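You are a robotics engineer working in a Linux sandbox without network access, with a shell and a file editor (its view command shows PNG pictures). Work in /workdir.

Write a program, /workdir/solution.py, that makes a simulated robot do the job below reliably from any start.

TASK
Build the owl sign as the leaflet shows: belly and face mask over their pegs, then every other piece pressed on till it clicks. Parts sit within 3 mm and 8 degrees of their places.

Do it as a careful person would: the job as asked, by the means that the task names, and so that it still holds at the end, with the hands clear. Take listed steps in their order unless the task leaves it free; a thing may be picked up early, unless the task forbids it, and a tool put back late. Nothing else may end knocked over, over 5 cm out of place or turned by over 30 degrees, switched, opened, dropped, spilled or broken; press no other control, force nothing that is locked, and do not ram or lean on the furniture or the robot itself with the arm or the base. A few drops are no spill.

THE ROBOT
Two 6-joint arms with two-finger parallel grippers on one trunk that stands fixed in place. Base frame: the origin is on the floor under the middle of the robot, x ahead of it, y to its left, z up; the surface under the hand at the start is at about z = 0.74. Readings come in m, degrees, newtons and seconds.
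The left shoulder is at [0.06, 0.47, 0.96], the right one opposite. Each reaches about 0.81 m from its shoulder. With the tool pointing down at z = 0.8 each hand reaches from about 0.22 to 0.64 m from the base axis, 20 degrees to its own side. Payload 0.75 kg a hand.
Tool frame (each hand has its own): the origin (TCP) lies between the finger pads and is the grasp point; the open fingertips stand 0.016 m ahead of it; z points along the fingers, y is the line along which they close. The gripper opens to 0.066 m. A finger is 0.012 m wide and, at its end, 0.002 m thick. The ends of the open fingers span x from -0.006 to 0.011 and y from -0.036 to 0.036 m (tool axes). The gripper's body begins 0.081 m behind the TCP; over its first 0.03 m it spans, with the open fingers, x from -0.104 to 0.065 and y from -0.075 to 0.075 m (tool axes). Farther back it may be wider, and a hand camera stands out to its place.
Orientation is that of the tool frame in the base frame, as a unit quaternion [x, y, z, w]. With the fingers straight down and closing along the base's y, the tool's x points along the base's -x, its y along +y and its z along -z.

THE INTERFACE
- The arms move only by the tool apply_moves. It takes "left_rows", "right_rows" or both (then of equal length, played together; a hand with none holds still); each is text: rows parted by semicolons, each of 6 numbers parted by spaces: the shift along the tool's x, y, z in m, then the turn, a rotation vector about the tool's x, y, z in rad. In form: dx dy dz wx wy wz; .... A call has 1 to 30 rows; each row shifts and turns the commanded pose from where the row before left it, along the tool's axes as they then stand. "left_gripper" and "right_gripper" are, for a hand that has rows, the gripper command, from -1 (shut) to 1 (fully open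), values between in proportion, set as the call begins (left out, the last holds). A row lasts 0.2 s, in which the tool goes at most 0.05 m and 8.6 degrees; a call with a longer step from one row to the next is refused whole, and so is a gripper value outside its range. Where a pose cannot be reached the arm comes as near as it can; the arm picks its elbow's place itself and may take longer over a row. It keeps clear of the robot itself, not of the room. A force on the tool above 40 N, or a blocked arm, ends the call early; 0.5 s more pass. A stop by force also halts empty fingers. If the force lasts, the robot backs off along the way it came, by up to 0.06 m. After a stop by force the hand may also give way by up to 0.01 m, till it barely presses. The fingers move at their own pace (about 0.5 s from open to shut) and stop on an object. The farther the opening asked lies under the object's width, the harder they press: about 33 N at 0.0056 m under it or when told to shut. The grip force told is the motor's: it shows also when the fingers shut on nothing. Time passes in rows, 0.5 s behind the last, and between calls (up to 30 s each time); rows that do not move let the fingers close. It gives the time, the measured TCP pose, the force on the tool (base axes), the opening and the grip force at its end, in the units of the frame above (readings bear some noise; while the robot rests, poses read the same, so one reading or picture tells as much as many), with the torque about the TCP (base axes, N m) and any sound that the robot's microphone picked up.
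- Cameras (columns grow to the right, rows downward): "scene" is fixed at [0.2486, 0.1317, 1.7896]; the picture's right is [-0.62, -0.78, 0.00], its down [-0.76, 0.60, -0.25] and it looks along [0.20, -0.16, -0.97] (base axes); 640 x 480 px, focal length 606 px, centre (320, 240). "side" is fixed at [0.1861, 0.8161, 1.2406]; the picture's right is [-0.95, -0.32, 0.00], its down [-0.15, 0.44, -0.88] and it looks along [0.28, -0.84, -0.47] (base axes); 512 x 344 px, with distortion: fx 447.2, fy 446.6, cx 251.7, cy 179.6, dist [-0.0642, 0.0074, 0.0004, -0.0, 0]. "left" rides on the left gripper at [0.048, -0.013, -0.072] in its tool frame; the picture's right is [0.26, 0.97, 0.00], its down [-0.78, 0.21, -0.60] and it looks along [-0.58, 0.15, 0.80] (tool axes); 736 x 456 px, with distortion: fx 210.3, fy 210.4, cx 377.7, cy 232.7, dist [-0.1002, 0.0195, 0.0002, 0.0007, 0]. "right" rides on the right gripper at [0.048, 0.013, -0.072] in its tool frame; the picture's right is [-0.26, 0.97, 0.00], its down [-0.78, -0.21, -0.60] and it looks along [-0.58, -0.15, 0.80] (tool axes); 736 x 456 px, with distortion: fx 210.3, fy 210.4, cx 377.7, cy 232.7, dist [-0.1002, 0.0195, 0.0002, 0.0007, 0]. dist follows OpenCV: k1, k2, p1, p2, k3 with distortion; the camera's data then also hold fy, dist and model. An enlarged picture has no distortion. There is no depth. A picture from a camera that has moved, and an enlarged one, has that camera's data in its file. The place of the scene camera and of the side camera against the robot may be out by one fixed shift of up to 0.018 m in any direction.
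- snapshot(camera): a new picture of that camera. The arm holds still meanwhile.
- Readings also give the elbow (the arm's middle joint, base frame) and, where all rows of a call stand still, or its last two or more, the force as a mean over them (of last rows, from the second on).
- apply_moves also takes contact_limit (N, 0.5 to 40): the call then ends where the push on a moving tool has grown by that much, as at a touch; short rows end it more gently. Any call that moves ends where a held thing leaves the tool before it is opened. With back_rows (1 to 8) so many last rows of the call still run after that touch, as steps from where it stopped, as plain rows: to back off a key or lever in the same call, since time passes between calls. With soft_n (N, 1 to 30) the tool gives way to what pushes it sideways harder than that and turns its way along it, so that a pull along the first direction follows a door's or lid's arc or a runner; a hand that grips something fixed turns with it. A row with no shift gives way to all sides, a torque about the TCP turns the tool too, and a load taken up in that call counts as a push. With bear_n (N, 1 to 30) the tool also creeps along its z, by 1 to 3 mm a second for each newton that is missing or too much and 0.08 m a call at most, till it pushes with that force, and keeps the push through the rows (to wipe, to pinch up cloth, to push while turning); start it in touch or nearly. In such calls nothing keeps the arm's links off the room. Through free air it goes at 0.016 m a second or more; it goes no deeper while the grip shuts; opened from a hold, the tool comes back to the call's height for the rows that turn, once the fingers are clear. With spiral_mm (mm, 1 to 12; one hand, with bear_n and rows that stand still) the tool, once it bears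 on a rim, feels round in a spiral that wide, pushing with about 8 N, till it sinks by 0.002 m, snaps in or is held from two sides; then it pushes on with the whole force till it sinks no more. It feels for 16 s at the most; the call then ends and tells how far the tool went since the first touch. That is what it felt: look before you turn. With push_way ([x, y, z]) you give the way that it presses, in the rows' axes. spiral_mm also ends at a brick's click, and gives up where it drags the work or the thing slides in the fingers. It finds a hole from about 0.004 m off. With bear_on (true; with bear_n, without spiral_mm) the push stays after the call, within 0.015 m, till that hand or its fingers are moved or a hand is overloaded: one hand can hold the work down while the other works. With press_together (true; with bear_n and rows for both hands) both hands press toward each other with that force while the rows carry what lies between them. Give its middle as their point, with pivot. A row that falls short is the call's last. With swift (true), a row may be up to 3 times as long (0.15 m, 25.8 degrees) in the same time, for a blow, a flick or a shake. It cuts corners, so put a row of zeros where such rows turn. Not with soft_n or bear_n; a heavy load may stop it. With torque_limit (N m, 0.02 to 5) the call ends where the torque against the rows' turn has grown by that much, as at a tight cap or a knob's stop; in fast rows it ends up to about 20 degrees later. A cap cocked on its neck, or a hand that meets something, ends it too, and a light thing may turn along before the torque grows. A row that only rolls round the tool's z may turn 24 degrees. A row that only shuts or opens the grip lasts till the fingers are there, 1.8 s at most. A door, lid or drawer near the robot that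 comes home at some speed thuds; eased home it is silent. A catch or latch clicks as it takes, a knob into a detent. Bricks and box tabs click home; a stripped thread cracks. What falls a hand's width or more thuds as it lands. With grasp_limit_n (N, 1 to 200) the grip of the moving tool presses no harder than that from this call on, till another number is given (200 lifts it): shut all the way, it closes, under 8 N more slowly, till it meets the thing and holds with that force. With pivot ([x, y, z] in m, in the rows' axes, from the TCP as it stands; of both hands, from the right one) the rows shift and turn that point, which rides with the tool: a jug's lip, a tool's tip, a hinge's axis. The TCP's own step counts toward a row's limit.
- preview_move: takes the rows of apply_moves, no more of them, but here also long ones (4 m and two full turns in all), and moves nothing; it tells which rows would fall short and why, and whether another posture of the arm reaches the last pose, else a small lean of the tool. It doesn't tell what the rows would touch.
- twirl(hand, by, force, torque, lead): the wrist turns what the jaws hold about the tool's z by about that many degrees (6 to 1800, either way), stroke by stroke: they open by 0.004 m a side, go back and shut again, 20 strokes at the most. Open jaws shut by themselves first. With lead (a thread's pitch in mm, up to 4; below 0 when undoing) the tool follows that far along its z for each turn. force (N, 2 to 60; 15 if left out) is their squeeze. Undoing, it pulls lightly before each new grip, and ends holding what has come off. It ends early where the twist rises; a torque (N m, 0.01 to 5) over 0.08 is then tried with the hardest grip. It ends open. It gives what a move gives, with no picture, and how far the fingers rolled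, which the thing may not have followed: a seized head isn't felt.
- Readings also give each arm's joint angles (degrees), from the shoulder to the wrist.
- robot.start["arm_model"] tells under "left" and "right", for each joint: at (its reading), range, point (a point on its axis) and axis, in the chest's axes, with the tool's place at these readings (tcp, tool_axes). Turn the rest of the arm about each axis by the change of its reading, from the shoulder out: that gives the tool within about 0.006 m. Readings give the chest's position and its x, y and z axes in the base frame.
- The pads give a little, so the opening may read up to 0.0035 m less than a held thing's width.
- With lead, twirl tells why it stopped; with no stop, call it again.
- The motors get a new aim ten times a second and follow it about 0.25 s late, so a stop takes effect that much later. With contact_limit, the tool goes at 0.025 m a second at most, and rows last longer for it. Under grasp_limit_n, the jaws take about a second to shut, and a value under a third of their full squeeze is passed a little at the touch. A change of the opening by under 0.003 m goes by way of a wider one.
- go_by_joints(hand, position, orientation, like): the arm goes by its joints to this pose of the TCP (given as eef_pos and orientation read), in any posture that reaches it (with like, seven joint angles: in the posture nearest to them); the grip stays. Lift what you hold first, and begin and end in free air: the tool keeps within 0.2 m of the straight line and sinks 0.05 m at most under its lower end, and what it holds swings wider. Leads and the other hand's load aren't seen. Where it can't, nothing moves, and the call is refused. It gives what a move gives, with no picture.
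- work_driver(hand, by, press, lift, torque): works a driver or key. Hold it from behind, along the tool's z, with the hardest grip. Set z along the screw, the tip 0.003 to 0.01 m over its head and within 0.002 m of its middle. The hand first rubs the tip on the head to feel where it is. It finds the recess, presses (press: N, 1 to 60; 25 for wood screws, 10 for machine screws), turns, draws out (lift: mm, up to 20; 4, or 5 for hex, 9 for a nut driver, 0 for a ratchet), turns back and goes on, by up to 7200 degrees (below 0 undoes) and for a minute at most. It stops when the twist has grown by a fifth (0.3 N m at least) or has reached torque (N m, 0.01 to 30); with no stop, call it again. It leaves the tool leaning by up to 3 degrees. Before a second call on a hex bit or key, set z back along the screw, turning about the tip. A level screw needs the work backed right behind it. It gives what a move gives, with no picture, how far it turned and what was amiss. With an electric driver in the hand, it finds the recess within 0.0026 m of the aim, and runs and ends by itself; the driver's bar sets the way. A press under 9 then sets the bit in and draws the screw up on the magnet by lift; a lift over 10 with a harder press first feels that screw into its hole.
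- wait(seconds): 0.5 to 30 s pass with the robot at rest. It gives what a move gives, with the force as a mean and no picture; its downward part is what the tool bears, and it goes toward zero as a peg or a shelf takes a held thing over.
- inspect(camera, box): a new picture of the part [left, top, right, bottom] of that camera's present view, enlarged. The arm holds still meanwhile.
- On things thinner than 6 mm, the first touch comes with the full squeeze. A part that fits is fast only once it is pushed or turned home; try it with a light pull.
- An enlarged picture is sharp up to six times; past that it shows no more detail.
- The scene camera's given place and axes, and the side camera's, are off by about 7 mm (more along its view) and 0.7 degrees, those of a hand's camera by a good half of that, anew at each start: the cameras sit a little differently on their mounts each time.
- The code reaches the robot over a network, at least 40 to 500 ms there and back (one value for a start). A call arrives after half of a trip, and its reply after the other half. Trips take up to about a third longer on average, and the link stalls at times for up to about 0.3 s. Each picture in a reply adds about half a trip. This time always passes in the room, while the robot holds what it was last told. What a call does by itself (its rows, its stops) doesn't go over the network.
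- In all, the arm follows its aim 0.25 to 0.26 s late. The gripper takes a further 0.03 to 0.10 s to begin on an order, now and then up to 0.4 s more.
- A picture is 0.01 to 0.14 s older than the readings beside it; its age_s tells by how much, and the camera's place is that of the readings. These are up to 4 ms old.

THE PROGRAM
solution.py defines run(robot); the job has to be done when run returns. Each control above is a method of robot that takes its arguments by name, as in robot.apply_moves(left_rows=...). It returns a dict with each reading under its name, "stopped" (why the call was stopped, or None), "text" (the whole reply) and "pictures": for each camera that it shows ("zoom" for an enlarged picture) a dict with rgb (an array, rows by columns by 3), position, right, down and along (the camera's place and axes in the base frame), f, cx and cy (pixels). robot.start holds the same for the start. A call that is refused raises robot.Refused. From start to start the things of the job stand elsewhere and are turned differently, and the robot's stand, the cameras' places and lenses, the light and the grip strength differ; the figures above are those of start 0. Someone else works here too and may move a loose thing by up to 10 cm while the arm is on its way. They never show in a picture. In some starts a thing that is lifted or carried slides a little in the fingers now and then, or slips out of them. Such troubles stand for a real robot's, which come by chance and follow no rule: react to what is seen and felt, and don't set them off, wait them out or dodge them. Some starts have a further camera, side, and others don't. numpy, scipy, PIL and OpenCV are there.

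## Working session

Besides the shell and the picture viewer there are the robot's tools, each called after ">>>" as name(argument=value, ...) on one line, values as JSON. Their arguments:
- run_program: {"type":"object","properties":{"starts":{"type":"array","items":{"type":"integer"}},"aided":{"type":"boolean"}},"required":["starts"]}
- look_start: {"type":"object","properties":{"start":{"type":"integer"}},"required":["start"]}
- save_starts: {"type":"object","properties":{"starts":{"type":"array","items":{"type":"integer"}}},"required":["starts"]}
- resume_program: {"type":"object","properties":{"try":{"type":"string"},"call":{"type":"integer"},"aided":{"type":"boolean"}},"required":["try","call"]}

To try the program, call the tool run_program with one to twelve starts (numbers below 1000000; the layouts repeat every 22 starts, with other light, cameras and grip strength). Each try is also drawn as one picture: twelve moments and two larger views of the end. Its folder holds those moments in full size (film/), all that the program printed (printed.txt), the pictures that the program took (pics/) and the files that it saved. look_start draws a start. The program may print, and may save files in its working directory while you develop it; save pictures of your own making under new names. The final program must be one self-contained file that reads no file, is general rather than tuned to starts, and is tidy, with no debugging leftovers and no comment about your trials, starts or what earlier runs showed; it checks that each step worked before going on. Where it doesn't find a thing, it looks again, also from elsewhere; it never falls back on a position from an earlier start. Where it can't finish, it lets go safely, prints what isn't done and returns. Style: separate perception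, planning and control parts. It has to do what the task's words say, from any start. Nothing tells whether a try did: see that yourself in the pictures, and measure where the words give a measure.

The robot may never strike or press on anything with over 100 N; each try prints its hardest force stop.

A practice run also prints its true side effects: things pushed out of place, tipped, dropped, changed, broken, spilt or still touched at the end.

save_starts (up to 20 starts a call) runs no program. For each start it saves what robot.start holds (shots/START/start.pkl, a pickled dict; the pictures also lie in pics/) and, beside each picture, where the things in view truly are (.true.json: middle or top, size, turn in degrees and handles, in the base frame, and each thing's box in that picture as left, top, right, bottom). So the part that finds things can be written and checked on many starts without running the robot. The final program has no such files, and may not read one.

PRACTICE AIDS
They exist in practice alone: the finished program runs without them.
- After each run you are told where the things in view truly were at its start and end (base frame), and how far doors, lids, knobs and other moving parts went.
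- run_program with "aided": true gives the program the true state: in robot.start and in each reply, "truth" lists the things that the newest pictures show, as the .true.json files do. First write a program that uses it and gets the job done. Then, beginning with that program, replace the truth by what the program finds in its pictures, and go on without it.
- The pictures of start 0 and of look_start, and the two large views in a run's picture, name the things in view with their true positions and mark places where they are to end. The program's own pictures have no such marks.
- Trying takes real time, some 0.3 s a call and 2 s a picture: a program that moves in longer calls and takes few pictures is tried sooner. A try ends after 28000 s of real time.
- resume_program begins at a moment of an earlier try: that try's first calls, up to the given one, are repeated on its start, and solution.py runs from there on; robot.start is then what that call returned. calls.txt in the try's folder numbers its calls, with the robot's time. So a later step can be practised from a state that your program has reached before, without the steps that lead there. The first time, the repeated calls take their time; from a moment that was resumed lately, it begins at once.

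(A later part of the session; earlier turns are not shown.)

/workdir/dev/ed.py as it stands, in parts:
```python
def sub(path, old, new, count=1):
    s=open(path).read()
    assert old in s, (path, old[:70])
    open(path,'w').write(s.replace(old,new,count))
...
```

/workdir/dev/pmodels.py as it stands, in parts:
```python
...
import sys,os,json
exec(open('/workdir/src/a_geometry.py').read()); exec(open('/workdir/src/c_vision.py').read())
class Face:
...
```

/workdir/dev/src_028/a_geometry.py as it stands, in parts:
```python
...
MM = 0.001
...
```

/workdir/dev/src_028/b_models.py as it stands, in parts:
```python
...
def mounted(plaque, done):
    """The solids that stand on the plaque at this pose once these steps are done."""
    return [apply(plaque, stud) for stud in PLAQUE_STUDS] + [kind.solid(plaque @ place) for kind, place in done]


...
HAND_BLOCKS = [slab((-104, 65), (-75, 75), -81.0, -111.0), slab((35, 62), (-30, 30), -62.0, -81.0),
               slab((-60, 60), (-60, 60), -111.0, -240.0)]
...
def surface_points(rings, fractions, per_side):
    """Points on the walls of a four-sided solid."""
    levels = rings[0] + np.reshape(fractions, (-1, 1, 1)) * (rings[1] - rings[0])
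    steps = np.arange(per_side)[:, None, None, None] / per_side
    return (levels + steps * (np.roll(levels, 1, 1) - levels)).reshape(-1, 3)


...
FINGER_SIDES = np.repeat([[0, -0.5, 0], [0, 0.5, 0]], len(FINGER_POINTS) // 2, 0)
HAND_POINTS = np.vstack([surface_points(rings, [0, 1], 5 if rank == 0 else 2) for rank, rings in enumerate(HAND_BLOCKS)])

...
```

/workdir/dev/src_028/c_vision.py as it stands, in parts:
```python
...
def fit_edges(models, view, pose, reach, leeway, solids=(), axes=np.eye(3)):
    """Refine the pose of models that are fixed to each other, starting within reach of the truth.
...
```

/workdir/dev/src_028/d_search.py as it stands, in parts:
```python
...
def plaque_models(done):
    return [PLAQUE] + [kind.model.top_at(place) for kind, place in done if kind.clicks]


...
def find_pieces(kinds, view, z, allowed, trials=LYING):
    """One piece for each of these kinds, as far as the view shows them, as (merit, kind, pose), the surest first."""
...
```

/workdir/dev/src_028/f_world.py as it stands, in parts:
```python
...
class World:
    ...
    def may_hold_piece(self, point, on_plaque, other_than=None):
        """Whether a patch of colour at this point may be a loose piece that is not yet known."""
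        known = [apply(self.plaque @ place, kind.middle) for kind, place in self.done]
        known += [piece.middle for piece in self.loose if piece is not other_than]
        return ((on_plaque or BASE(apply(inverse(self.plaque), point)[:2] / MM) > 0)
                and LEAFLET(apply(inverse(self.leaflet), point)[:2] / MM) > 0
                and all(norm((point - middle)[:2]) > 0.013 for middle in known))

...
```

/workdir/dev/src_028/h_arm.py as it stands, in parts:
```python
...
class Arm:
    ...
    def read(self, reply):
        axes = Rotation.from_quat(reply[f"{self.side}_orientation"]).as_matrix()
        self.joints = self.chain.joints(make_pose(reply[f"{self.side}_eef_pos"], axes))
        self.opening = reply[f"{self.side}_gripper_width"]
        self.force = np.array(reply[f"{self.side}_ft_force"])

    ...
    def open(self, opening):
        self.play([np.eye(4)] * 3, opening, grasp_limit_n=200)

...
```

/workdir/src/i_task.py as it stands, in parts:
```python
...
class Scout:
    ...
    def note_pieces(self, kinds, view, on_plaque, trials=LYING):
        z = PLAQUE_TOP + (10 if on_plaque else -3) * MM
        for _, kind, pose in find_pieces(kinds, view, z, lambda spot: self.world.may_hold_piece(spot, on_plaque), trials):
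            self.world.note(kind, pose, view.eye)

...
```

```bash
cd /workdir && cat src/d_search.py
```

```text
# ----------------------------------------------------------------------------
# Perception: finding things whose place is not known
# ----------------------------------------------------------------------------

WORK_LOW, WORK_HIGH = np.array([0.16, -0.58]), np.array([0.86, 0.58])

# For each colour: how to weigh the log colours, the range in which its pieces stand out, and their hues.
TINTS = {"orange": ((1, -0.8, -0.2), (0.22, 0.75), (25, 70)), "red": ((1, -1, 0), (0.25, 0.9), (-30, 28)),
         "yellow": ((0.3, 0.7, -1), (0.35, 1.1), (68, 105)), "green": ((-0.7, 1, -0.3), (0.08, 0.4), (100, 170)),
         "white": ((0, 0.2, 0.8), (4.5, 5.58), None)}


class Plan:
    """A view redrawn as from straight above, true for things at height z."""

    def __init__(self, view, z, cell, low=WORK_LOW, high=WORK_HIGH):
        self.low, self.z, self.cell = np.asarray(low), z, cell
        columns, rows = np.ceil((high - self.low) / cell).astype(int)
        pixels = view.project(self.points(np.stack(np.meshgrid(np.arange(columns), np.arange(rows)), -1)))
        self.seen = view.shows(pixels, view.cover())
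        self.logs = log_colour(view.colours(pixels))

    def points(self, cells):
        return with_z(self.low + np.asarray(cells) * self.cell, self.z)

    def cells(self, points):
        return (points[..., :2] - self.low) / self.cell

    def channel(self, weights):
        return self.logs @ np.array(weights, np.float32)

    def match(self, values, pattern, extent, yaws):
        """The flat pose at which a pattern of weights agrees best with the values."""
        axis = np.arange(-int(extent / self.cell), int(extent / self.cell) + 1) * self.cell / MM
        kernel = pattern(np.stack(np.meshgrid(axis, axis), -1)).astype(np.float32)
        values = np.where(self.seen, values, 0).astype(np.float32)

        def best_at(yaw):
            warp = cv2.getRotationMatrix2D((len(axis) // 2,) * 2, -np.degrees(yaw), 1)
            agreement = cv2.filter2D(values, -1, cv2.warpAffine(kernel, warp, kernel.shape),
                                     borderType=cv2.BORDER_CONSTANT)
            _, score, _, cell = cv2.minMaxLoc(agreement)
            return score, cell, yaw
        yaw = max(map(best_at, yaws))[2]
        _, cell, yaw = max(map(best_at, yaw + np.linspace(-0.6, 0.6, 9) * (yaws[1] - yaws[0])))
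        return flat_pose(*self.points(cell), yaw)

    def blobs(self, tint, smallest, largest, allowed):
        """The borders, in cells, of patches of this colour with an area in the range, in square millimetres."""
        weights, span, _ = TINTS[tint]
        values = cv2.GaussianBlur(self.channel(weights), (0, 0), 0.6)
        for level in np.linspace(*span, 24 if tint == "white" else 12):
            patches = ((values > level) & self.seen).astype(np.uint8)
            patches = cv2.morphologyEx(patches, cv2.MORPH_OPEN, np.ones((2, 2), np.uint8))
            borders, family = cv2.findContours(patches, cv2.RETR_CCOMP, cv2.CHAIN_APPROX_NONE)
            for border, links in zip(borders, family[0] if borders else ()):
                if links[3] < 0 and smallest < cv2.contourArea(border) * (self.cell / MM) ** 2 < largest:
                    if allowed(self.points(border[:, 0].mean(0))):
                        yield border[:, 0] - 0.5


def rim(shape, width):
    """Weights of 1 just inside a shape and -1 just outside."""
    return lambda p: -np.sign(shape(p)) * (np.abs(shape(p)) < width)


def plaque_models(done):
    return [PLAQUE] + [kind.model.top_at(place) for kind, place in done if kind.clicks]


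def find_plaque(view, z, done):
    plan = Plan(view, z, 3 * MM)
    blueness = np.clip((plan.channel((-1, 0, 1)) - 0.1) / 0.15, -1, 1)
    guess = plan.match(blueness, lambda p: -np.sign(SKY(p)) * (BASE(p) < 12), 0.165, np.radians(np.arange(0, 360, 6)))
    return fit_edges(plaque_models(done), view, guess, 6 * MM, [0.02, 0.02, 0.03, 0.03, 0.03, 0.1], mounted(guess, done))


def find_board(view, z):
    plan = Plan(view, z, 2.5 * MM)
    greyness = plan.channel((-1, 0, 1))
    greyness = np.clip(greyness - cv2.blur(np.minimum(greyness, -0.1), (25, 25)), -0.06, 0.06)
    return plan.match(greyness, rim(BOARD, 12), 0.38, np.radians(np.arange(-90, 90, 3)))


def find_leaflet(view, z):
    """The pose of the middle of the leaflet's front edge, with x toward its back."""
    plan = Plan(view, z, 3 * MM)
    whiteness = plan.channel((-1, 0, 2))
    whiteness = np.clip(whiteness - np.median(whiteness[plan.seen]), -0.1, 0.7)
    return plan.match(whiteness, lambda p: rim(LEAFLET, 12)(p) * (p[..., 0] < 30), 0.23,
                      np.radians(np.arange(-60, 60, 3)))


TRIAL_TILTS = np.array([(0.0, 0.0, 0.0)] + [(tilt * np.cos(way), tilt * np.sin(way), 0) for tilt in (0.25, 0.5, 0.72)
                                            for way in np.arange(8) * np.pi / 4])
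TRIAL_YAWS = np.array([turn(yaw * UP) for yaw in np.arange(48) * np.pi / 24])
LYING = np.concatenate([turn(tilt) @ TRIAL_YAWS for tilt in TRIAL_TILTS])


def standing_axes(kind):
    """The ways a piece can stand on its side: on the edges of its hull that lie under its middle."""
    hull = cv2.convexHull(np.float32(kind.ring - kind.middle)[:, :2] / MM, clockwise=False)[:, 0]
    edges = np.roll(hull, -1, 0) - hull
    share = -np.sum(hull * edges, 1) / norm(edges) ** 2
    feet = edges[(share > 0) & (share < 1) | (norm(edges) > 8)]
    spins = np.unique(np.round(-np.arctan2(feet[:, 1], feet[:, 0]) / 0.15)) * 0.15
    return np.concatenate([TRIAL_YAWS @ turn((np.pi / 2, 0, 0)) @ turn(spin * UP) for spin in spins])


def guess_poses(kind, plan, border, eye, trials):
    """Poses that would show the piece with this border, the likeliest first, and how many mm each is off."""
    centre = centroid(border)[0]
    reach = int(1.3 * kind.radius / plan.cell) + 4
    away = np.ones((2 * reach + 1,) * 2, np.uint8)
    local = np.clip(np.rint(border - centre).astype(int) + reach, 0, 2 * reach)
    away[local[:, 1], local[:, 0]] = 0
    gaps = cv2.distanceTransform(away, cv2.DIST_L2, 3) * plan.cell / MM
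    middle = plan.points(centre)
    sight = (middle - eye) / (middle - eye)[2]
    trials = trials[trials[:, :, 2] @ unit(sight) > 0.2]
    rings = (kind.ring[::1 + len(kind.ring) // 60] - kind.middle) @ np.swapaxes(trials, -1, -2)
    cells = np.clip(np.rint((rings - rings[..., 2:] * sight)[..., :2] / plan.cell).astype(int) + reach, 0, 2 * reach)
    misses = np.sqrt(np.mean(gaps[cells[..., 1], cells[..., 0]] ** 2, -1)) + 0.35 * angle_between(trials[:, :, 2], UP)
    guesses = []
    for _ in range(4):
        axes = trials[np.argmin(misses)]
        guesses.append((misses.min(), make_pose(middle - axes @ kind.middle, axes)))
        apart = angle_between(trials[:, :, 0], axes[:, 0]) * (kind is not EYE)
        misses[(angle_between(trials[:, :, 2], axes[:, 2]) < 0.45) & (apart < 0.8)] = np.inf
    return guesses


def has_tint(kind, colour):
    red, green = -np.diff(colour)
    hues = TINTS[kind.tint][2]
    if hues is None:
        return np.hypot(red, green) < 0.42 and colour.mean() > 4.2
    return np.hypot(red, green) > 0.25 and hues[0] < np.degrees(np.arctan2(green, red)) < hues[1]


def shows_back(kind, view, pose, blocked):
    """Whether the face in view is the piece's back, which has dark sockets and no pupil."""
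    centres, circle = kind.sockets[:, None] * (1, 1, 0), TRIAL_YAWS[::3, :, 0]
    inner, outer = (seen_logs(view, apply(pose, np.vstack(centres + radius * MM * circle)), blocked).mean(1)
                    for radius in ((6.5, 13) if kind is EYE else (1.8, 5.8)))
    if not kind.clicks or min(len(inner), len(outer)) < 8:
        return False
    return (np.percentile(outer, 25) - np.percentile(inner, 70) > 0.15) != (kind is EYE)


def merit(kind, view, fit, blocked):
    """How well a fit explains the picture, about 1 at best: edges, colour, dark walls and engraving count."""
    model, pose = kind.model, fit.pose
    top = seen_logs(view, apply(pose, model.inner_points[0]), blocked)
    if len(top) < 5 or not has_tint(kind, np.median(top, 0)) or shows_back(kind, view, pose, blocked):
        return 0.0
    score = fit.support - 0.3 * min(fit.error, 1)
    lines = seen_logs(view, apply(pose, kind.engraving), blocked)
    if len(lines) > 10:
        score += np.clip(top.mean() - lines.mean(), -0.1, 0.3)
    points, normals = apply(pose, model.points[model.is_foot]), model.normals[model.is_foot] @ pose[:3, :3].T
    facing = np.sum(normals * unit(view.eye - points), 1)
    for chosen, offset, dark in ((facing > 0.25, 0.0, True), (facing < -0.05, 1.3 * MM, False)):
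        down = 0.6 if dark else 0.0
        beside = seen_logs(view, (points + (1 - down) * THICKNESS * pose[:3, 2] + offset * normals)[chosen], blocked)
        wrong = (beside[:, 1] < min(np.median(top[:, 1]) - 0.2, 4.35)) != dark
        score -= 0.3 * wrong.sum() / len(points)
    return score


def right_way_up(kind, view, pose, blocked):
    """The belly's outline is the same both ways round; its scallops tell which way it lies."""
    if kind is not BELLY:
        return pose
    ways = [pose, pose @ flat_pose(0, 0, 0, np.pi)]
    pixels = view.project(np.array([apply(way, kind.engraving) for way in ways]))
    return ways[np.argmin(np.sum(log_colour(view.colours(pixels)).mean(-1) * view.shows(pixels, blocked).all(0), 1))]


def find_pieces(kinds, view, z, allowed, trials=LYING):
    """One piece for each of these kinds, as far as the view shows them, as (merit, kind, pose), the surest first."""
    plan, blocked = Plan(view, z, MM), view.cover()
    found = []
    for kind in set(kinds):
        spots = [guess_poses(kind, plan, border, view.eye, trials)
                 for border in plan.blobs(kind.tint, 0.4 * kind.area, 1.3 * kind.area, allowed)]
        tried = []
        for guesses in sorted(spots, key=lambda guesses: guesses[0][0]):
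            place = apply(guesses[0][1], kind.middle)
            if guesses[0][0] > 3 or len(tried) == 4 or any(norm(place - other) < 0.012 for other in tried):
                continue
            tried.append(place)
            fits = [fit_edges([kind.model], view, pose, 3 * MM, [0.01, 0.01, 0.005, 0.15, 0.15, 0.3])
                    for miss, pose in guesses if miss < guesses[0][0] + 1.2]
            for fit in fits:
                fit.pose = right_way_up(kind, view, fit.pose, blocked)
            best = max(fits, key=lambda fit: merit(kind, view, fit, blocked) - 0.1 * tilt_of(fit.pose))
            found.append((merit(kind, view, best, blocked), kind, best.pose))
    pieces, wanted = [], list(kinds)
    for score, kind, pose in sorted(found, key=lambda piece: -piece[0]):
        if score > 0.4 and kind in wanted and all(norm(pose[:2, 3] - other[:2, 3]) > 0.015 for _, _, other in pieces):
            wanted.remove(kind)
            pieces.append((score, kind, pose))
    return pieces


def find_patches(kind, view, z, allowed):
    """The middles of the clearest patches of the kind's colour, whatever their shape."""
    plan = Plan(view, z, MM)
    middles = plan.points(np.reshape([border.mean(0) for border in
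                                      plan.blobs(kind.tint, 0.08 * kind.area, 1.3 * kind.area, allowed)], (-1, 2)))
    patches = []
    while len(middles) and len(patches) < 3:
        together = norm(middles[:, None] - middles) < 0.015
        group = together[np.argmax(together.sum(1))]
        patches.append(middles[group].mean(0))
        middles = middles[~group]
    return patches


def fit_piece(kind, view, pose, reach, leeway, solids=(), axes=np.eye(3)):
    """Fit a piece; if part of its outline is left unexplained, go on from there with a longer reach."""
    fit = fit_edges([kind.model], view, pose, reach, leeway, solids, axes)
    if 0.4 < fit.support < 0.93:
        again = fit_edges([kind.model], view, fit.pose, 9 * MM, leeway, solids, axes)
        return max(fit, again, key=lambda one: one.support)
    return fit


def refine_piece(kind, view, guess, solids, reach):
    """The merit and pose of the best fit near a guess whose tilt may be wrong."""
    middle = apply(guess, kind.middle)
    level = shifted(levelled(guess), middle - apply(levelled(guess), kind.middle))
    starts = [level, guess, level] + [turned_about(level, tilt, middle) for tilt in TRIAL_TILTS[9:17]]
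    blocked = view.cover(solids, guess)
    best, pose = -np.inf, guess
    for rank, start in enumerate(starts):
        if rank < 2 or best < 0.85:
            tilt = 0.2 if rank else 0.01
            fit = fit_piece(kind, view, start, reach, [0.01, 0.01, 0.006, tilt, tilt, 0.3], solids)
            fit.pose = right_way_up(kind, view, fit.pose, blocked)
            score = merit(kind, view, fit, blocked) - 0.08 * angle_between(fit.pose[:3, 2], guess[:3, 2])
            if score > best:
                best, pose = score, fit.pose
    return best, pose


def between_fingers(kind, pose, tool):
    """The piece's pose shifted along the line of closing till it lies midway between the fingertips."""
    ring = apply(inverse(tool) @ pose, kind.felt_ring - 0.6 * THICKNESS * UP) - TIP
    span = ring[np.abs(ring[:, 0]) <= max(TIP_HALF_WIDTH, np.abs(ring[:, 0]).min()), 1]
    return shifted(pose, -(span.max() + span.min()) / 2 * tool[:3, 1])


def refine_load(kind, view, guess, tool):
    """The best fit of a held piece, which may have turned, sagged or slid between the fingers."""
    best, tip = Fit(guess), apply(tool, TIP)
    way = np.cross(tool[:3, 1], guess[:3, 2])
    for spin, sag, slide in sorted(itertools.product(range(-4, 5), (0, -1.2, 1.2), (0, -1.1, 1.1)), key=norm):
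        if best.support < (0.93 if norm([spin, sag, slide]) < 1.8 else 0.75) and (abs(spin) < 2 or not sag * slide):
            start = turned_about(guess, 0.17 * spin * guess[:3, 2] + 0.2 * sag * tool[:3, 1], tip)
            start = between_fingers(kind, shifted(start, 5 * MM * slide * way), tool)
            fit = fit_piece(kind, view, start, 3.5 * MM, [2.5 * MM, 1.5 * MM, 2 * MM, 0.06, 0.1, 0.1], (), tool[:3, :3])
            if fit.support > best.support + 0.06 * (best.support > 0):
                best = fit
    return best


def refine_plaque(view, guess, done, doubt):
    """The best fit of the plaque and the pieces on it, near a guess that may be off by as much as doubt."""
    models, best = plaque_models(done), Fit(guess)
    for x, y in sorted(itertools.product((0, -1, 1), repeat=2), key=norm):
        if best.support < 0.75:
            fit = Fit(shifted(guess, (doubt * x, doubt * y, 0)))
            for reach, leeway in ((max(0.7 * doubt, 3 * MM), (2 * doubt, 8 * doubt)), (2 * MM, (0.01, 0.05))):
                fit = fit_edges(models, view, fit.pose, reach, np.repeat(leeway, 3), mounted(fit.pose, done))
            best = max(best, fit, key=lambda one: one.support)
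    return best
```

```bash
cd /workdir && python3 - <<'E'
exec(open('dev/ed.py').read())
sub('src/b_models.py','''HAND_POINTS = np.vstack([surface_points(rings, [0, 1], 5 if rank == 0 else 2) for rank, rings in enumerate(HAND_BLOCKS)])''',
'''HAND_POINTS = np.vstack([surface_points(rings, [0, 1], count) for rings, count in zip(HAND_BLOCKS, (5, 2, 2))])''')
sub('src/d_search.py','''    return fit_edges(plaque_models(done), view, guess, 6 * MM, [0.02, 0.02, 0.03, 0.03, 0.03, 0.1], mounted(guess, done))''',
'''    leeway = [0.02, 0.02, 0.03, 0.03, 0.03, 0.1]
    return fit_edges(plaque_models(done), view, guess, 6 * MM, leeway, mounted(guess, done))''')
sub('src/i_task.py','''        for _, kind, pose in find_pieces(kinds, view, z, lambda spot: self.world.may_hold_piece(spot, on_plaque), trials):''',
'''        allowed = functools.partial(self.world.may_hold_piece, on_plaque=on_plaque)
        for _, kind, pose in find_pieces(kinds, view, z, allowed, trials):''')
s=open('src/a_geometry.py').read()
open('src/a_geometry.py','w').write('''"""Builds the owl sign.

Models of the kit's parts are fitted to the edges in the pictures. Views of the plaque teach each arm its errors. Then,
in the leaflet's order, each piece is found, grasped, measured in the hand, lowered over its pegs and pressed on.
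"""

'''+s)
E
awk 'length>120{print FILENAME": "FNR": "length}' src/*.py; cp -r src dev/src_039; dev/build.sh dev/debug.py; cat dev/sum.sh
```

```text
2232 solution.py
#!/bin/bash
# sum.sh RUN : steps, setbacks, sounds
for d in runs/$1_start*; do echo "## $d"; grep -E "SETBACK|TEXT|DONE|Traceback|Error" $d/out.txt | sed -E "s/ +/ /g; s/TEXT \['heard: ([a-z ,]*)'\] None/<\1>/; s/=== //; s/DONE //; s/SETBACK/!!/; s/TEXT .*the held thing left.*/SLIP/" | awk '{ $2=""; printf "%s; ", $0}' | sed -E 's/ +/ /g' | cut -c1-${2:-1500}; echo; done
```

>>> run_program(starts=[1109,1112,1118,1119,1100,1101,1102,1103,1104,1105,1106,1107], aided=true)

```text
start 1109: the program ran to its end; ended at 781 s after 443 calls; force stops 0; side effects: none; picture: runs/039_start1109/film.png
truly, at the start (base frame, m): owl plaque middle [0.432, -0.11, 0.764], turned 62.0 degrees; owl belly middle [0.46, 0.097, 0.754], turned 74.0 degrees; owl face mask middle [0.452, 0.261, 0.754], turned -1.0 degrees; owl branch middle [0.618, -0.323, 0.754], turned 0.0 degrees; owl right wing middle [0.458, -0.419, 0.753], turned -178.0 degrees; owl left wing middle [0.645, 0.056, 0.751], turned -118.0 degrees; owl beak middle [0.615, -0.241, 0.754], turned 60.0 degrees; owl eye middle [0.372, -0.296, 0.754], turned -17.0 degrees; owl eye middle [0.63, -0.134, 0.752], turned -103.0 degrees; owl moon middle [0.403, 0.188, 0.754], turned 78.0 degrees; beige work board middle [0.492, -0.072, 0.744], turned -92.0 degrees
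truly, at the end (base frame, m): owl plaque middle [0.43, -0.112, 0.764], turned 61.0 degrees; owl belly middle [0.461, -0.13, 0.767], turned 61.0 degrees; owl face mask middle [0.395, -0.093, 0.767], turned 61.0 degrees; owl branch middle [0.503, -0.153, 0.767], turned 61.0 degrees; owl right wing middle [0.471, -0.094, 0.777], turned 61.0 degrees; owl left wing middle [0.436, -0.157, 0.777], turned 60.0 degrees; owl beak middle [0.411, -0.102, 0.777], turned 61.0 degrees; owl eye middle [0.376, -0.115, 0.777], turned 143.0 degrees; owl eye middle [0.404, -0.065, 0.777], turned -169.0 degrees; owl moon middle [0.404, 0.001, 0.764], turned 58.0 degrees
The owl sign is built.

start 1112: the program ran to its end; ended at 784 s after 402 calls; force stops 0; side effects: none; picture: runs/039_start1112/film.png
truly, at the start (base frame, m): owl plaque middle [0.488, -0.025, 0.764], turned -90.0 degrees; owl belly middle [0.514, 0.331, 0.751], turned 166.0 degrees; owl face mask middle [0.649, 0.181, 0.751], turned -111.0 degrees; owl branch middle [0.281, -0.148, 0.745], turned -82.0 degrees; owl right wing middle [0.607, -0.268, 0.754], turned 94.0 degrees; owl left wing middle [0.531, 0.197, 0.754], turned -105.0 degrees; owl beak middle [0.538, -0.237, 0.754], turned 28.0 degrees; owl eye middle [0.672, -0.12, 0.745], turned 97.0 degrees; owl eye middle [0.589, -0.352, 0.754], turned 52.0 degrees; owl moon middle [0.402, 0.172, 0.754], turned -13.0 degrees; beige work board middle [0.493, -0.025, 0.744], turned -90.0 degrees
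truly, at the end (base frame, m): owl plaque middle [0.489, -0.023, 0.764], turned -89.0 degrees; owl belly middle [0.453, -0.023, 0.767], turned -89.0 degrees; owl face mask middle [0.529, -0.022, 0.767], turned -89.0 degrees; owl branch middle [0.406, -0.024, 0.767], turned -90.0 degrees; owl right wing middle [0.463, -0.059, 0.777], turned -89.0 degrees; owl left wing middle [0.462, 0.013, 0.777], turned -90.0 degrees; owl beak middle [0.511, -0.022, 0.777], turned -89.0 degrees; owl eye middle [0.535, 0.007, 0.777], turned 119.0 degrees; owl eye middle [0.536, -0.051, 0.777], turned 75.0 degrees; owl moon middle [0.568, -0.108, 0.764], turned -91.0 degrees
The owl sign is built.

start 1118: the program ran to its end; ended at 1180 s after 525 calls; force stops 0; side effects: none; picture: runs/039_start1118/film.png
truly, at the start (base frame, m): owl plaque middle [0.538, 0.025, 0.764], turned -90.0 degrees; owl belly middle [0.429, 0.341, 0.754], turned 111.0 degrees; owl face mask middle [0.598, 0.192, 0.754], turned 1.0 degrees; owl branch middle [0.725, -0.206, 0.745], turned -82.0 degrees; owl right wing middle [0.296, -0.182, 0.745], turned -95.0 degrees; owl left wing middle [0.351, -0.027, 0.745], turned -26.0 degrees; owl beak middle [0.585, -0.196, 0.754], turned 0.0 degrees; owl eye middle [0.527, -0.207, 0.754], turned -148.0 degrees; owl eye middle [0.366, -0.337, 0.745], turned 158.0 degrees; owl moon middle [0.622, 0.346, 0.754], turned 99.0 degrees; beige work board middle [0.543, 0.025, 0.744], turned -90.0 degrees
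truly, at the end (base frame, m): owl plaque middle [0.54, 0.024, 0.764], turned -90.0 degrees; owl belly middle [0.504, 0.024, 0.767], turned -90.0 degrees; owl face mask middle [0.579, 0.024, 0.767], turned -90.0 degrees; owl branch middle [0.456, 0.024, 0.767], turned -90.0 degrees; owl right wing middle [0.513, -0.012, 0.777], turned -89.0 degrees; owl left wing middle [0.513, 0.06, 0.777], turned -90.0 degrees; owl beak middle [0.561, 0.024, 0.777], turned -90.0 degrees; owl eye middle [0.586, 0.053, 0.777], turned 136.0 degrees; owl eye middle [0.586, -0.005, 0.777], turned -67.0 degrees; owl moon middle [0.618, -0.062, 0.764], turned -93.0 degrees
The owl sign is built.

start 1119: the program ran to its end; ended at 1047 s after 542 calls; force stops 0; side effects: none; picture: runs/039_start1119/film.png
truly, at the start (base frame, m): owl plaque middle [0.538, -0.025, 0.764], turned -90.0 degrees; owl belly middle [0.348, 0.171, 0.745], turned 0.0 degrees; owl face mask middle [0.682, 0.205, 0.753], turned -130.0 degrees; owl branch middle [0.612, -0.353, 0.754], turned -93.0 degrees; owl right wing middle [0.274, -0.146, 0.745], turned 159.0 degrees; owl left wing middle [0.507, 0.289, 0.754], turned 142.0 degrees; owl beak middle [0.464, -0.369, 0.752], turned 113.0 degrees; owl eye middle [0.722, -0.29, 0.745], turned -135.0 degrees; owl eye middle [0.373, -0.169, 0.745], turned 69.0 degrees; owl moon middle [0.595, 0.311, 0.754], turned -91.0 degrees; beige work board middle [0.543, -0.025, 0.744], turned -90.0 degrees
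truly, at the end (base frame, m): owl plaque middle [0.549, -0.013, 0.764], turned -89.0 degrees; owl belly middle [0.513, -0.013, 0.767], turned -89.0 degrees; owl face mask middle [0.589, -0.012, 0.767], turned -89.0 degrees; owl branch middle [0.465, -0.014, 0.767], turned -89.0 degrees; owl right wing middle [0.522, -0.049, 0.777], turned -89.0 degrees; owl left wing middle [0.522, 0.023, 0.777], turned -90.0 degrees; owl beak middle [0.571, -0.013, 0.777], turned -89.0 degrees; owl eye middle [0.595, -0.041, 0.777], turned -97.0 degrees; owl eye middle [0.595, 0.017, 0.777], turned 161.0 degrees; owl moon middle [0.628, -0.098, 0.764], turned -92.0 degrees
Setback: the left arm did not get through: stopped in row 8 (left hand): the held thing left the tool; the commanded pose is now the measured one.
Setback: the right arm did not get through: stopped in row 8 (right hand): the held thing left the tool; the commanded pose is now the measured one.
The owl sign is built.

start 1100: the program ran to its end; ended at 818 s after 434 calls; force stops 0; side effects: none; picture: runs/039_start1100/film.png
truly, at the start (base frame, m): owl plaque middle [0.371, 0.017, 0.764], turned -93.0 degrees; owl belly middle [0.545, 0.197, 0.754], turned 134.0 degrees; owl face mask middle [0.401, 0.286, 0.754], turned 154.0 degrees; owl branch middle [0.543, -0.17, 0.754], turned -11.0 degrees; owl right wing middle [0.3, -0.156, 0.745], turned 35.0 degrees; owl left wing middle [0.643, 0.329, 0.745], turned 171.0 degrees; owl beak middle [0.507, -0.317, 0.754], turned -47.0 degrees; owl eye middle [0.381, -0.287, 0.754], turned 115.0 degrees; owl eye middle [0.52, -0.246, 0.754], turned 80.0 degrees; owl moon middle [0.521, 0.33, 0.754], turned 85.0 degrees; beige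 work board middle [0.487, 0.016, 0.744], turned -87.0 degrees
truly, at the end (base frame, m): owl plaque middle [0.373, 0.023, 0.764], turned -92.0 degrees; owl belly middle [0.337, 0.024, 0.767], turned -92.0 degrees; owl face mask middle [0.413, 0.022, 0.767], turned -92.0 degrees; owl branch middle [0.289, 0.025, 0.767], turned -92.0 degrees; owl right wing middle [0.345, -0.012, 0.777], turned -91.0 degrees; owl left wing middle [0.347, 0.06, 0.777], turned -92.0 degrees; owl beak middle [0.394, 0.022, 0.777], turned -92.0 degrees; owl eye middle [0.418, -0.007, 0.777], turned -35.0 degrees; owl eye middle [0.42, 0.051, 0.777], turned -125.0 degrees; owl moon middle [0.448, -0.065, 0.764], turned -94.0 degrees
Setback: the plaque is not where it was.
The owl sign is built.

start 1101: the program ran to its end; ended at 820 s after 457 calls; force stops 0; side effects: none; picture: runs/039_start1101/film.png
truly, at the start (base frame, m): owl plaque middle [0.478, -0.083, 0.764], turned -91.0 degrees; owl belly middle [0.642, 0.109, 0.75], turned -148.0 degrees; owl face mask middle [0.518, 0.209, 0.754], turned 72.0 degrees; owl branch middle [0.337, -0.435, 0.753], turned 79.0 degrees; owl right wing middle [0.331, -0.223, 0.75], turned -14.0 degrees; owl left wing middle [0.419, 0.189, 0.754], turned 13.0 degrees; owl beak middle [0.668, -0.273, 0.745], turned 62.0 degrees; owl eye middle [0.462, -0.374, 0.754], turned 94.0 degrees; owl eye middle [0.536, -0.281, 0.754], turned -122.0 degrees; owl moon middle [0.424, 0.083, 0.754], turned -24.0 degrees; beige work board middle [0.483, -0.083, 0.744], turned -91.0 degrees
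truly, at the end (base frame, m): owl plaque middle [0.479, -0.081, 0.764], turned -91.0 degrees; owl belly middle [0.444, -0.08, 0.767], turned -91.0 degrees; owl face mask middle [0.519, -0.082, 0.767], turned -92.0 degrees; owl branch middle [0.396, -0.079, 0.767], turned -92.0 degrees; owl right wing middle [0.451, -0.116, 0.777], turned -90.0 degrees; owl left wing middle [0.453, -0.044, 0.777], turned -92.0 degrees; owl beak middle [0.501, -0.081, 0.777], turned -91.0 degrees; owl eye middle [0.525, -0.111, 0.777], turned -28.0 degrees; owl eye middle [0.526, -0.053, 0.777], turned -4.0 degrees; owl moon middle [0.555, -0.168, 0.764], turned -94.0 degrees
Setback: the face mask is not where it was.
The owl sign is built.

start 1102: the program ran to its end; ended at 897 s after 465 calls; force stops 0; side effects: none; picture: runs/039_start1102/film.png
truly, at the start (base frame, m): owl plaque middle [0.488, 0.025, 0.764], turned -90.0 degrees; owl belly middle [0.382, 0.293, 0.754], turned 98.0 degrees; owl face mask middle [0.619, 0.264, 0.754], turned 174.0 degrees; owl branch middle [0.628, -0.256, 0.754], turned 46.0 degrees; owl right wing middle [0.29, -0.015, 0.745], turned -58.0 degrees; owl left wing middle [0.487, 0.259, 0.754], turned 130.0 degrees; owl beak middle [0.392, -0.209, 0.754], turned 171.0 degrees; owl eye middle [0.312, -0.273, 0.745], turned 177.0 degrees; owl eye middle [0.457, -0.137, 0.754], turned 61.0 degrees; owl moon middle [0.345, 0.19, 0.75], turned 118.0 degrees; beige work board middle [0.493, 0.025, 0.744], turned -90.0 degrees
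truly, at the end (base frame, m): owl plaque middle [0.488, 0.025, 0.764], turned -90.0 degrees; owl belly middle [0.452, 0.025, 0.767], turned -90.0 degrees; owl face mask middle [0.528, 0.025, 0.767], turned -90.0 degrees; owl branch middle [0.405, 0.025, 0.767], turned -90.0 degrees; owl right wing middle [0.461, -0.011, 0.777], turned -89.0 degrees; owl left wing middle [0.461, 0.061, 0.777], turned -90.0 degrees; owl beak middle [0.51, 0.025, 0.777], turned -89.0 degrees; owl eye middle [0.534, -0.004, 0.777], turned -4.0 degrees; owl eye middle [0.534, 0.054, 0.777], turned 136.0 degrees; owl moon middle [0.567, -0.06, 0.764], turned -92.0 degrees
The owl sign is built.

start 1103: the program ran to its end; ended at 1820 s after 595 calls; force stops 0; side effects: none; picture: runs/039_start1103/film.png
truly, at the start (base frame, m): owl plaque middle [0.527, -0.024, 0.764], turned -89.0 degrees; owl belly middle [0.356, 0.193, 0.754], turned 16.0 degrees; owl face mask middle [0.463, 0.221, 0.754], turned 178.0 degrees; owl branch middle [0.627, -0.235, 0.754], turned 51.0 degrees; owl right wing middle [0.327, -0.202, 0.75], turned 70.0 degrees; owl left wing middle [0.459, 0.366, 0.754], turned -24.0 degrees; owl beak middle [0.3, -0.022, 0.745], turned -143.0 degrees; owl eye middle [0.425, -0.299, 0.754], turned -124.0 degrees; owl eye middle [0.355, -0.278, 0.753], turned -120.0 degrees; owl moon middle [0.697, 0.23, 0.745], turned -12.0 degrees; beige work board middle [0.493, 0.025, 0.744], turned -90.0 degrees
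truly, at the end (base frame, m): owl plaque middle [0.527, -0.024, 0.764], turned -89.0 degrees; owl belly middle [0.491, -0.025, 0.767], turned -89.0 degrees; owl face mask middle [0.213, 0.053, 0.745], turned -28.0 degrees; owl branch middle [0.627, -0.235, 0.754], turned 51.0 degrees; owl right wing middle [0.327, -0.202, 0.75], turned 70.0 degrees; owl left wing middle [0.459, 0.366, 0.754], turned -24.0 degrees; owl beak middle [0.3, -0.022, 0.745], turned -143.0 degrees; owl eye middle [0.425, -0.299, 0.754], turned -124.0 degrees; owl eye middle [0.355, -0.278, 0.753], turned -120.0 degrees; owl moon middle [0.697, 0.23, 0.745], turned -12.0 degrees
Setback: the face mask is not where it was.
Setback: the face mask is nowhere to be seen.
Setback: the face mask is nowhere to be seen.
Setback: the face mask is nowhere to be seen.
Setback: the face mask is nowhere to be seen.
Setback: the face mask is nowhere to be seen.
Setback: the face mask is nowhere to be seen.
Setback: the face mask is nowhere to be seen.
Not done: face mask, left wing, right wing, beak, eye, eye, moon, branch.

start 1104: the program ran to its end; ended at 990 s after 536 calls; force stops 0; side effects: none; picture: runs/039_start1104/film.png
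truly, at the start (base frame, m): owl plaque middle [0.494, -0.037, 0.764], turned -2.0 degrees; owl belly middle [0.622, 0.351, 0.754], turned -7.0 degrees; owl face mask middle [0.409, 0.357, 0.754], turned 83.0 degrees; owl branch middle [0.344, -0.306, 0.749], turned 88.0 degrees; owl right wing middle [0.644, -0.254, 0.751], turned -104.0 degrees; owl left wing middle [0.348, 0.208, 0.752], turned 102.0 degrees; owl beak middle [0.291, -0.068, 0.745], turned -56.0 degrees; owl eye middle [0.532, -0.209, 0.754], turned 63.0 degrees; owl eye middle [0.545, -0.271, 0.754], turned -173.0 degrees; owl moon middle [0.565, 0.132, 0.754], turned -151.0 degrees; beige work board middle [0.493, 0.025, 0.744], turned -90.0 degrees
truly, at the end (base frame, m): owl plaque middle [0.506, -0.045, 0.764], turned -5.0 degrees; owl belly middle [0.503, -0.081, 0.767], turned -5.0 degrees; owl face mask middle [0.509, -0.006, 0.767], turned -5.0 degrees; owl branch middle [0.499, -0.129, 0.767], turned -5.0 degrees; owl right wing middle [0.54, -0.075, 0.777], turned -4.0 degrees; owl left wing middle [0.468, -0.069, 0.777], turned -5.0 degrees; owl beak middle [0.508, -0.024, 0.777], turned -4.0 degrees; owl eye middle [0.481, 0.003, 0.777], turned 65.0 degrees; owl eye middle [0.539, -0.002, 0.777], turned -61.0 degrees; owl moon middle [0.598, 0.025, 0.764], turned -5.0 degrees
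The owl sign is built.

start 1105: the program ran to its end; ended at 1258 s after 647 calls; force stops 0; side effects: none; picture: runs/039_start1105/film.png
truly, at the start (base frame, m): owl plaque middle [0.476, 0.079, 0.764], turned -89.0 degrees; owl belly middle [0.312, 0.336, 0.745], turned -31.0 degrees; owl face mask middle [0.695, 0.338, 0.745], turned 110.0 degrees; owl branch middle [0.517, -0.144, 0.754], turned -177.0 degrees; owl right wing middle [0.327, -0.179, 0.751], turned -109.0 degrees; owl left wing middle [0.552, 0.264, 0.754], turned 13.0 degrees; owl beak middle [0.335, -0.061, 0.753], turned 84.0 degrees; owl eye middle [0.523, -0.073, 0.754], turned 105.0 degrees; owl eye middle [0.522, -0.25, 0.754], turned -19.0 degrees; owl moon middle [0.419, 0.24, 0.754], turned 180.0 degrees; beige work board middle [0.481, 0.079, 0.744], turned -89.0 degrees
truly, at the end (base frame, m): owl plaque middle [0.472, 0.062, 0.764], turned -90.0 degrees; owl belly middle [0.436, 0.062, 0.767], turned -90.0 degrees; owl face mask middle [0.512, 0.062, 0.767], turned -89.0 degrees; owl branch middle [0.389, 0.062, 0.767], turned -90.0 degrees; owl right wing middle [0.446, 0.026, 0.777], turned -90.0 degrees; owl left wing middle [0.445, 0.098, 0.777], turned -90.0 degrees; owl beak middle [0.494, 0.062, 0.777], turned -89.0 degrees; owl eye middle [0.518, 0.091, 0.777], turned 8.0 degrees; owl eye middle [0.519, 0.033, 0.777], turned -71.0 degrees; owl moon middle [0.551, -0.023, 0.764], turned -92.0 degrees
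Setback: the right arm did not get through: stopped in row 5 (right hand): the arm was blocked (hand on something outside); the commanded pose is now the measured one.
The owl sign is built.

start 1106: the program ran to its end; ended at 1759 s after 803 calls; force stops 0; side effects: none; picture: runs/039_start1106/film.png
truly, at the start (base frame, m): owl plaque middle [0.462, -0.068, 0.764], turned -91.0 degrees; owl belly middle [0.412, 0.121, 0.754], turned -134.0 degrees; owl face mask middle [0.556, 0.182, 0.754], turned 90.0 degrees; owl branch middle [0.471, -0.411, 0.754], turned -1.0 degrees; owl right wing middle [0.481, -0.226, 0.754], turned 83.0 degrees; owl left wing middle [0.317, 0.112, 0.75], turned -144.0 degrees; owl beak middle [0.642, -0.31, 0.745], turned -135.0 degrees; owl eye middle [0.494, -0.34, 0.754], turned -31.0 degrees; owl eye middle [0.604, -0.165, 0.753], turned 86.0 degrees; owl moon middle [0.661, 0.094, 0.745], turned 145.0 degrees; beige work board middle [0.467, -0.068, 0.744], turned -91.0 degrees
truly, at the end (base frame, m): owl plaque middle [0.464, -0.066, 0.764], turned -90.0 degrees; owl belly middle [0.428, -0.066, 0.767], turned -90.0 degrees; owl face mask middle [0.504, -0.066, 0.767], turned -90.0 degrees; owl branch middle [0.474, -0.413, 0.755], turned -1.0 degrees; owl right wing middle [0.437, -0.102, 0.777], turned -90.0 degrees; owl left wing middle [0.437, -0.03, 0.777], turned -91.0 degrees; owl beak middle [0.485, -0.066, 0.777], turned -90.0 degrees; owl eye middle [0.51, -0.095, 0.777], turned -153.0 degrees; owl eye middle [0.51, -0.037, 0.777], turned 138.0 degrees; owl moon middle [0.542, -0.152, 0.764], turned -93.0 degrees
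Setback: the moon is not where it was.
Setback: the branch sits oddly in the hand.
Setback: the branch is nowhere to be seen.
Setback: the branch is nowhere to be seen.
Setback: the branch is nowhere to be seen.
Setback: the branch is nowhere to be seen.
Setback: the branch is nowhere to be seen.
Setback: the branch is nowhere to be seen.
Setback: the branch is nowhere to be seen.
Not done: branch.

start 1107: the program ran to its end; ended at 1036 s after 544 calls; force stops 0; side effects: none; picture: runs/039_start1107/film.png
truly, at the start (base frame, m): owl plaque middle [0.521, 0.009, 0.764], turned -5.0 degrees; owl belly middle [0.299, 0.039, 0.745], turned 119.0 degrees; owl face mask middle [0.625, 0.322, 0.754], turned -22.0 degrees; owl branch middle [0.495, -0.306, 0.754], turned 84.0 degrees; owl right wing middle [0.282, -0.107, 0.745], turned -166.0 degrees; owl left wing middle [0.441, 0.215, 0.754], turned 11.0 degrees; owl beak middle [0.432, -0.368, 0.745], turned -160.0 degrees; owl eye middle [0.554, -0.191, 0.754], turned 76.0 degrees; owl eye middle [0.366, -0.32, 0.754], turned 167.0 degrees; owl moon middle [0.52, 0.316, 0.754], turned 35.0 degrees; beige work board middle [0.496, 0.01, 0.744], turned -90.0 degrees
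truly, at the end (base frame, m): owl plaque middle [0.528, 0.01, 0.764], turned -6.0 degrees; owl belly middle [0.524, -0.026, 0.767], turned -6.0 degrees; owl face mask middle [0.533, 0.05, 0.767], turned -6.0 degrees; owl branch middle [0.519, -0.073, 0.767], turned -6.0 degrees; owl right wing middle [0.561, -0.021, 0.777], turned -7.0 degrees; owl left wing middle [0.489, -0.013, 0.777], turned -7.0 degrees; owl beak middle [0.531, 0.032, 0.777], turned -7.0 degrees; owl eye middle [0.504, 0.059, 0.777], turned 8.0 degrees; owl eye middle [0.562, 0.053, 0.777], turned -156.0 degrees; owl moon middle [0.622, 0.078, 0.764], turned -9.0 degrees
Setback: the eye does not go over its pegs.
The owl sign is built.
```

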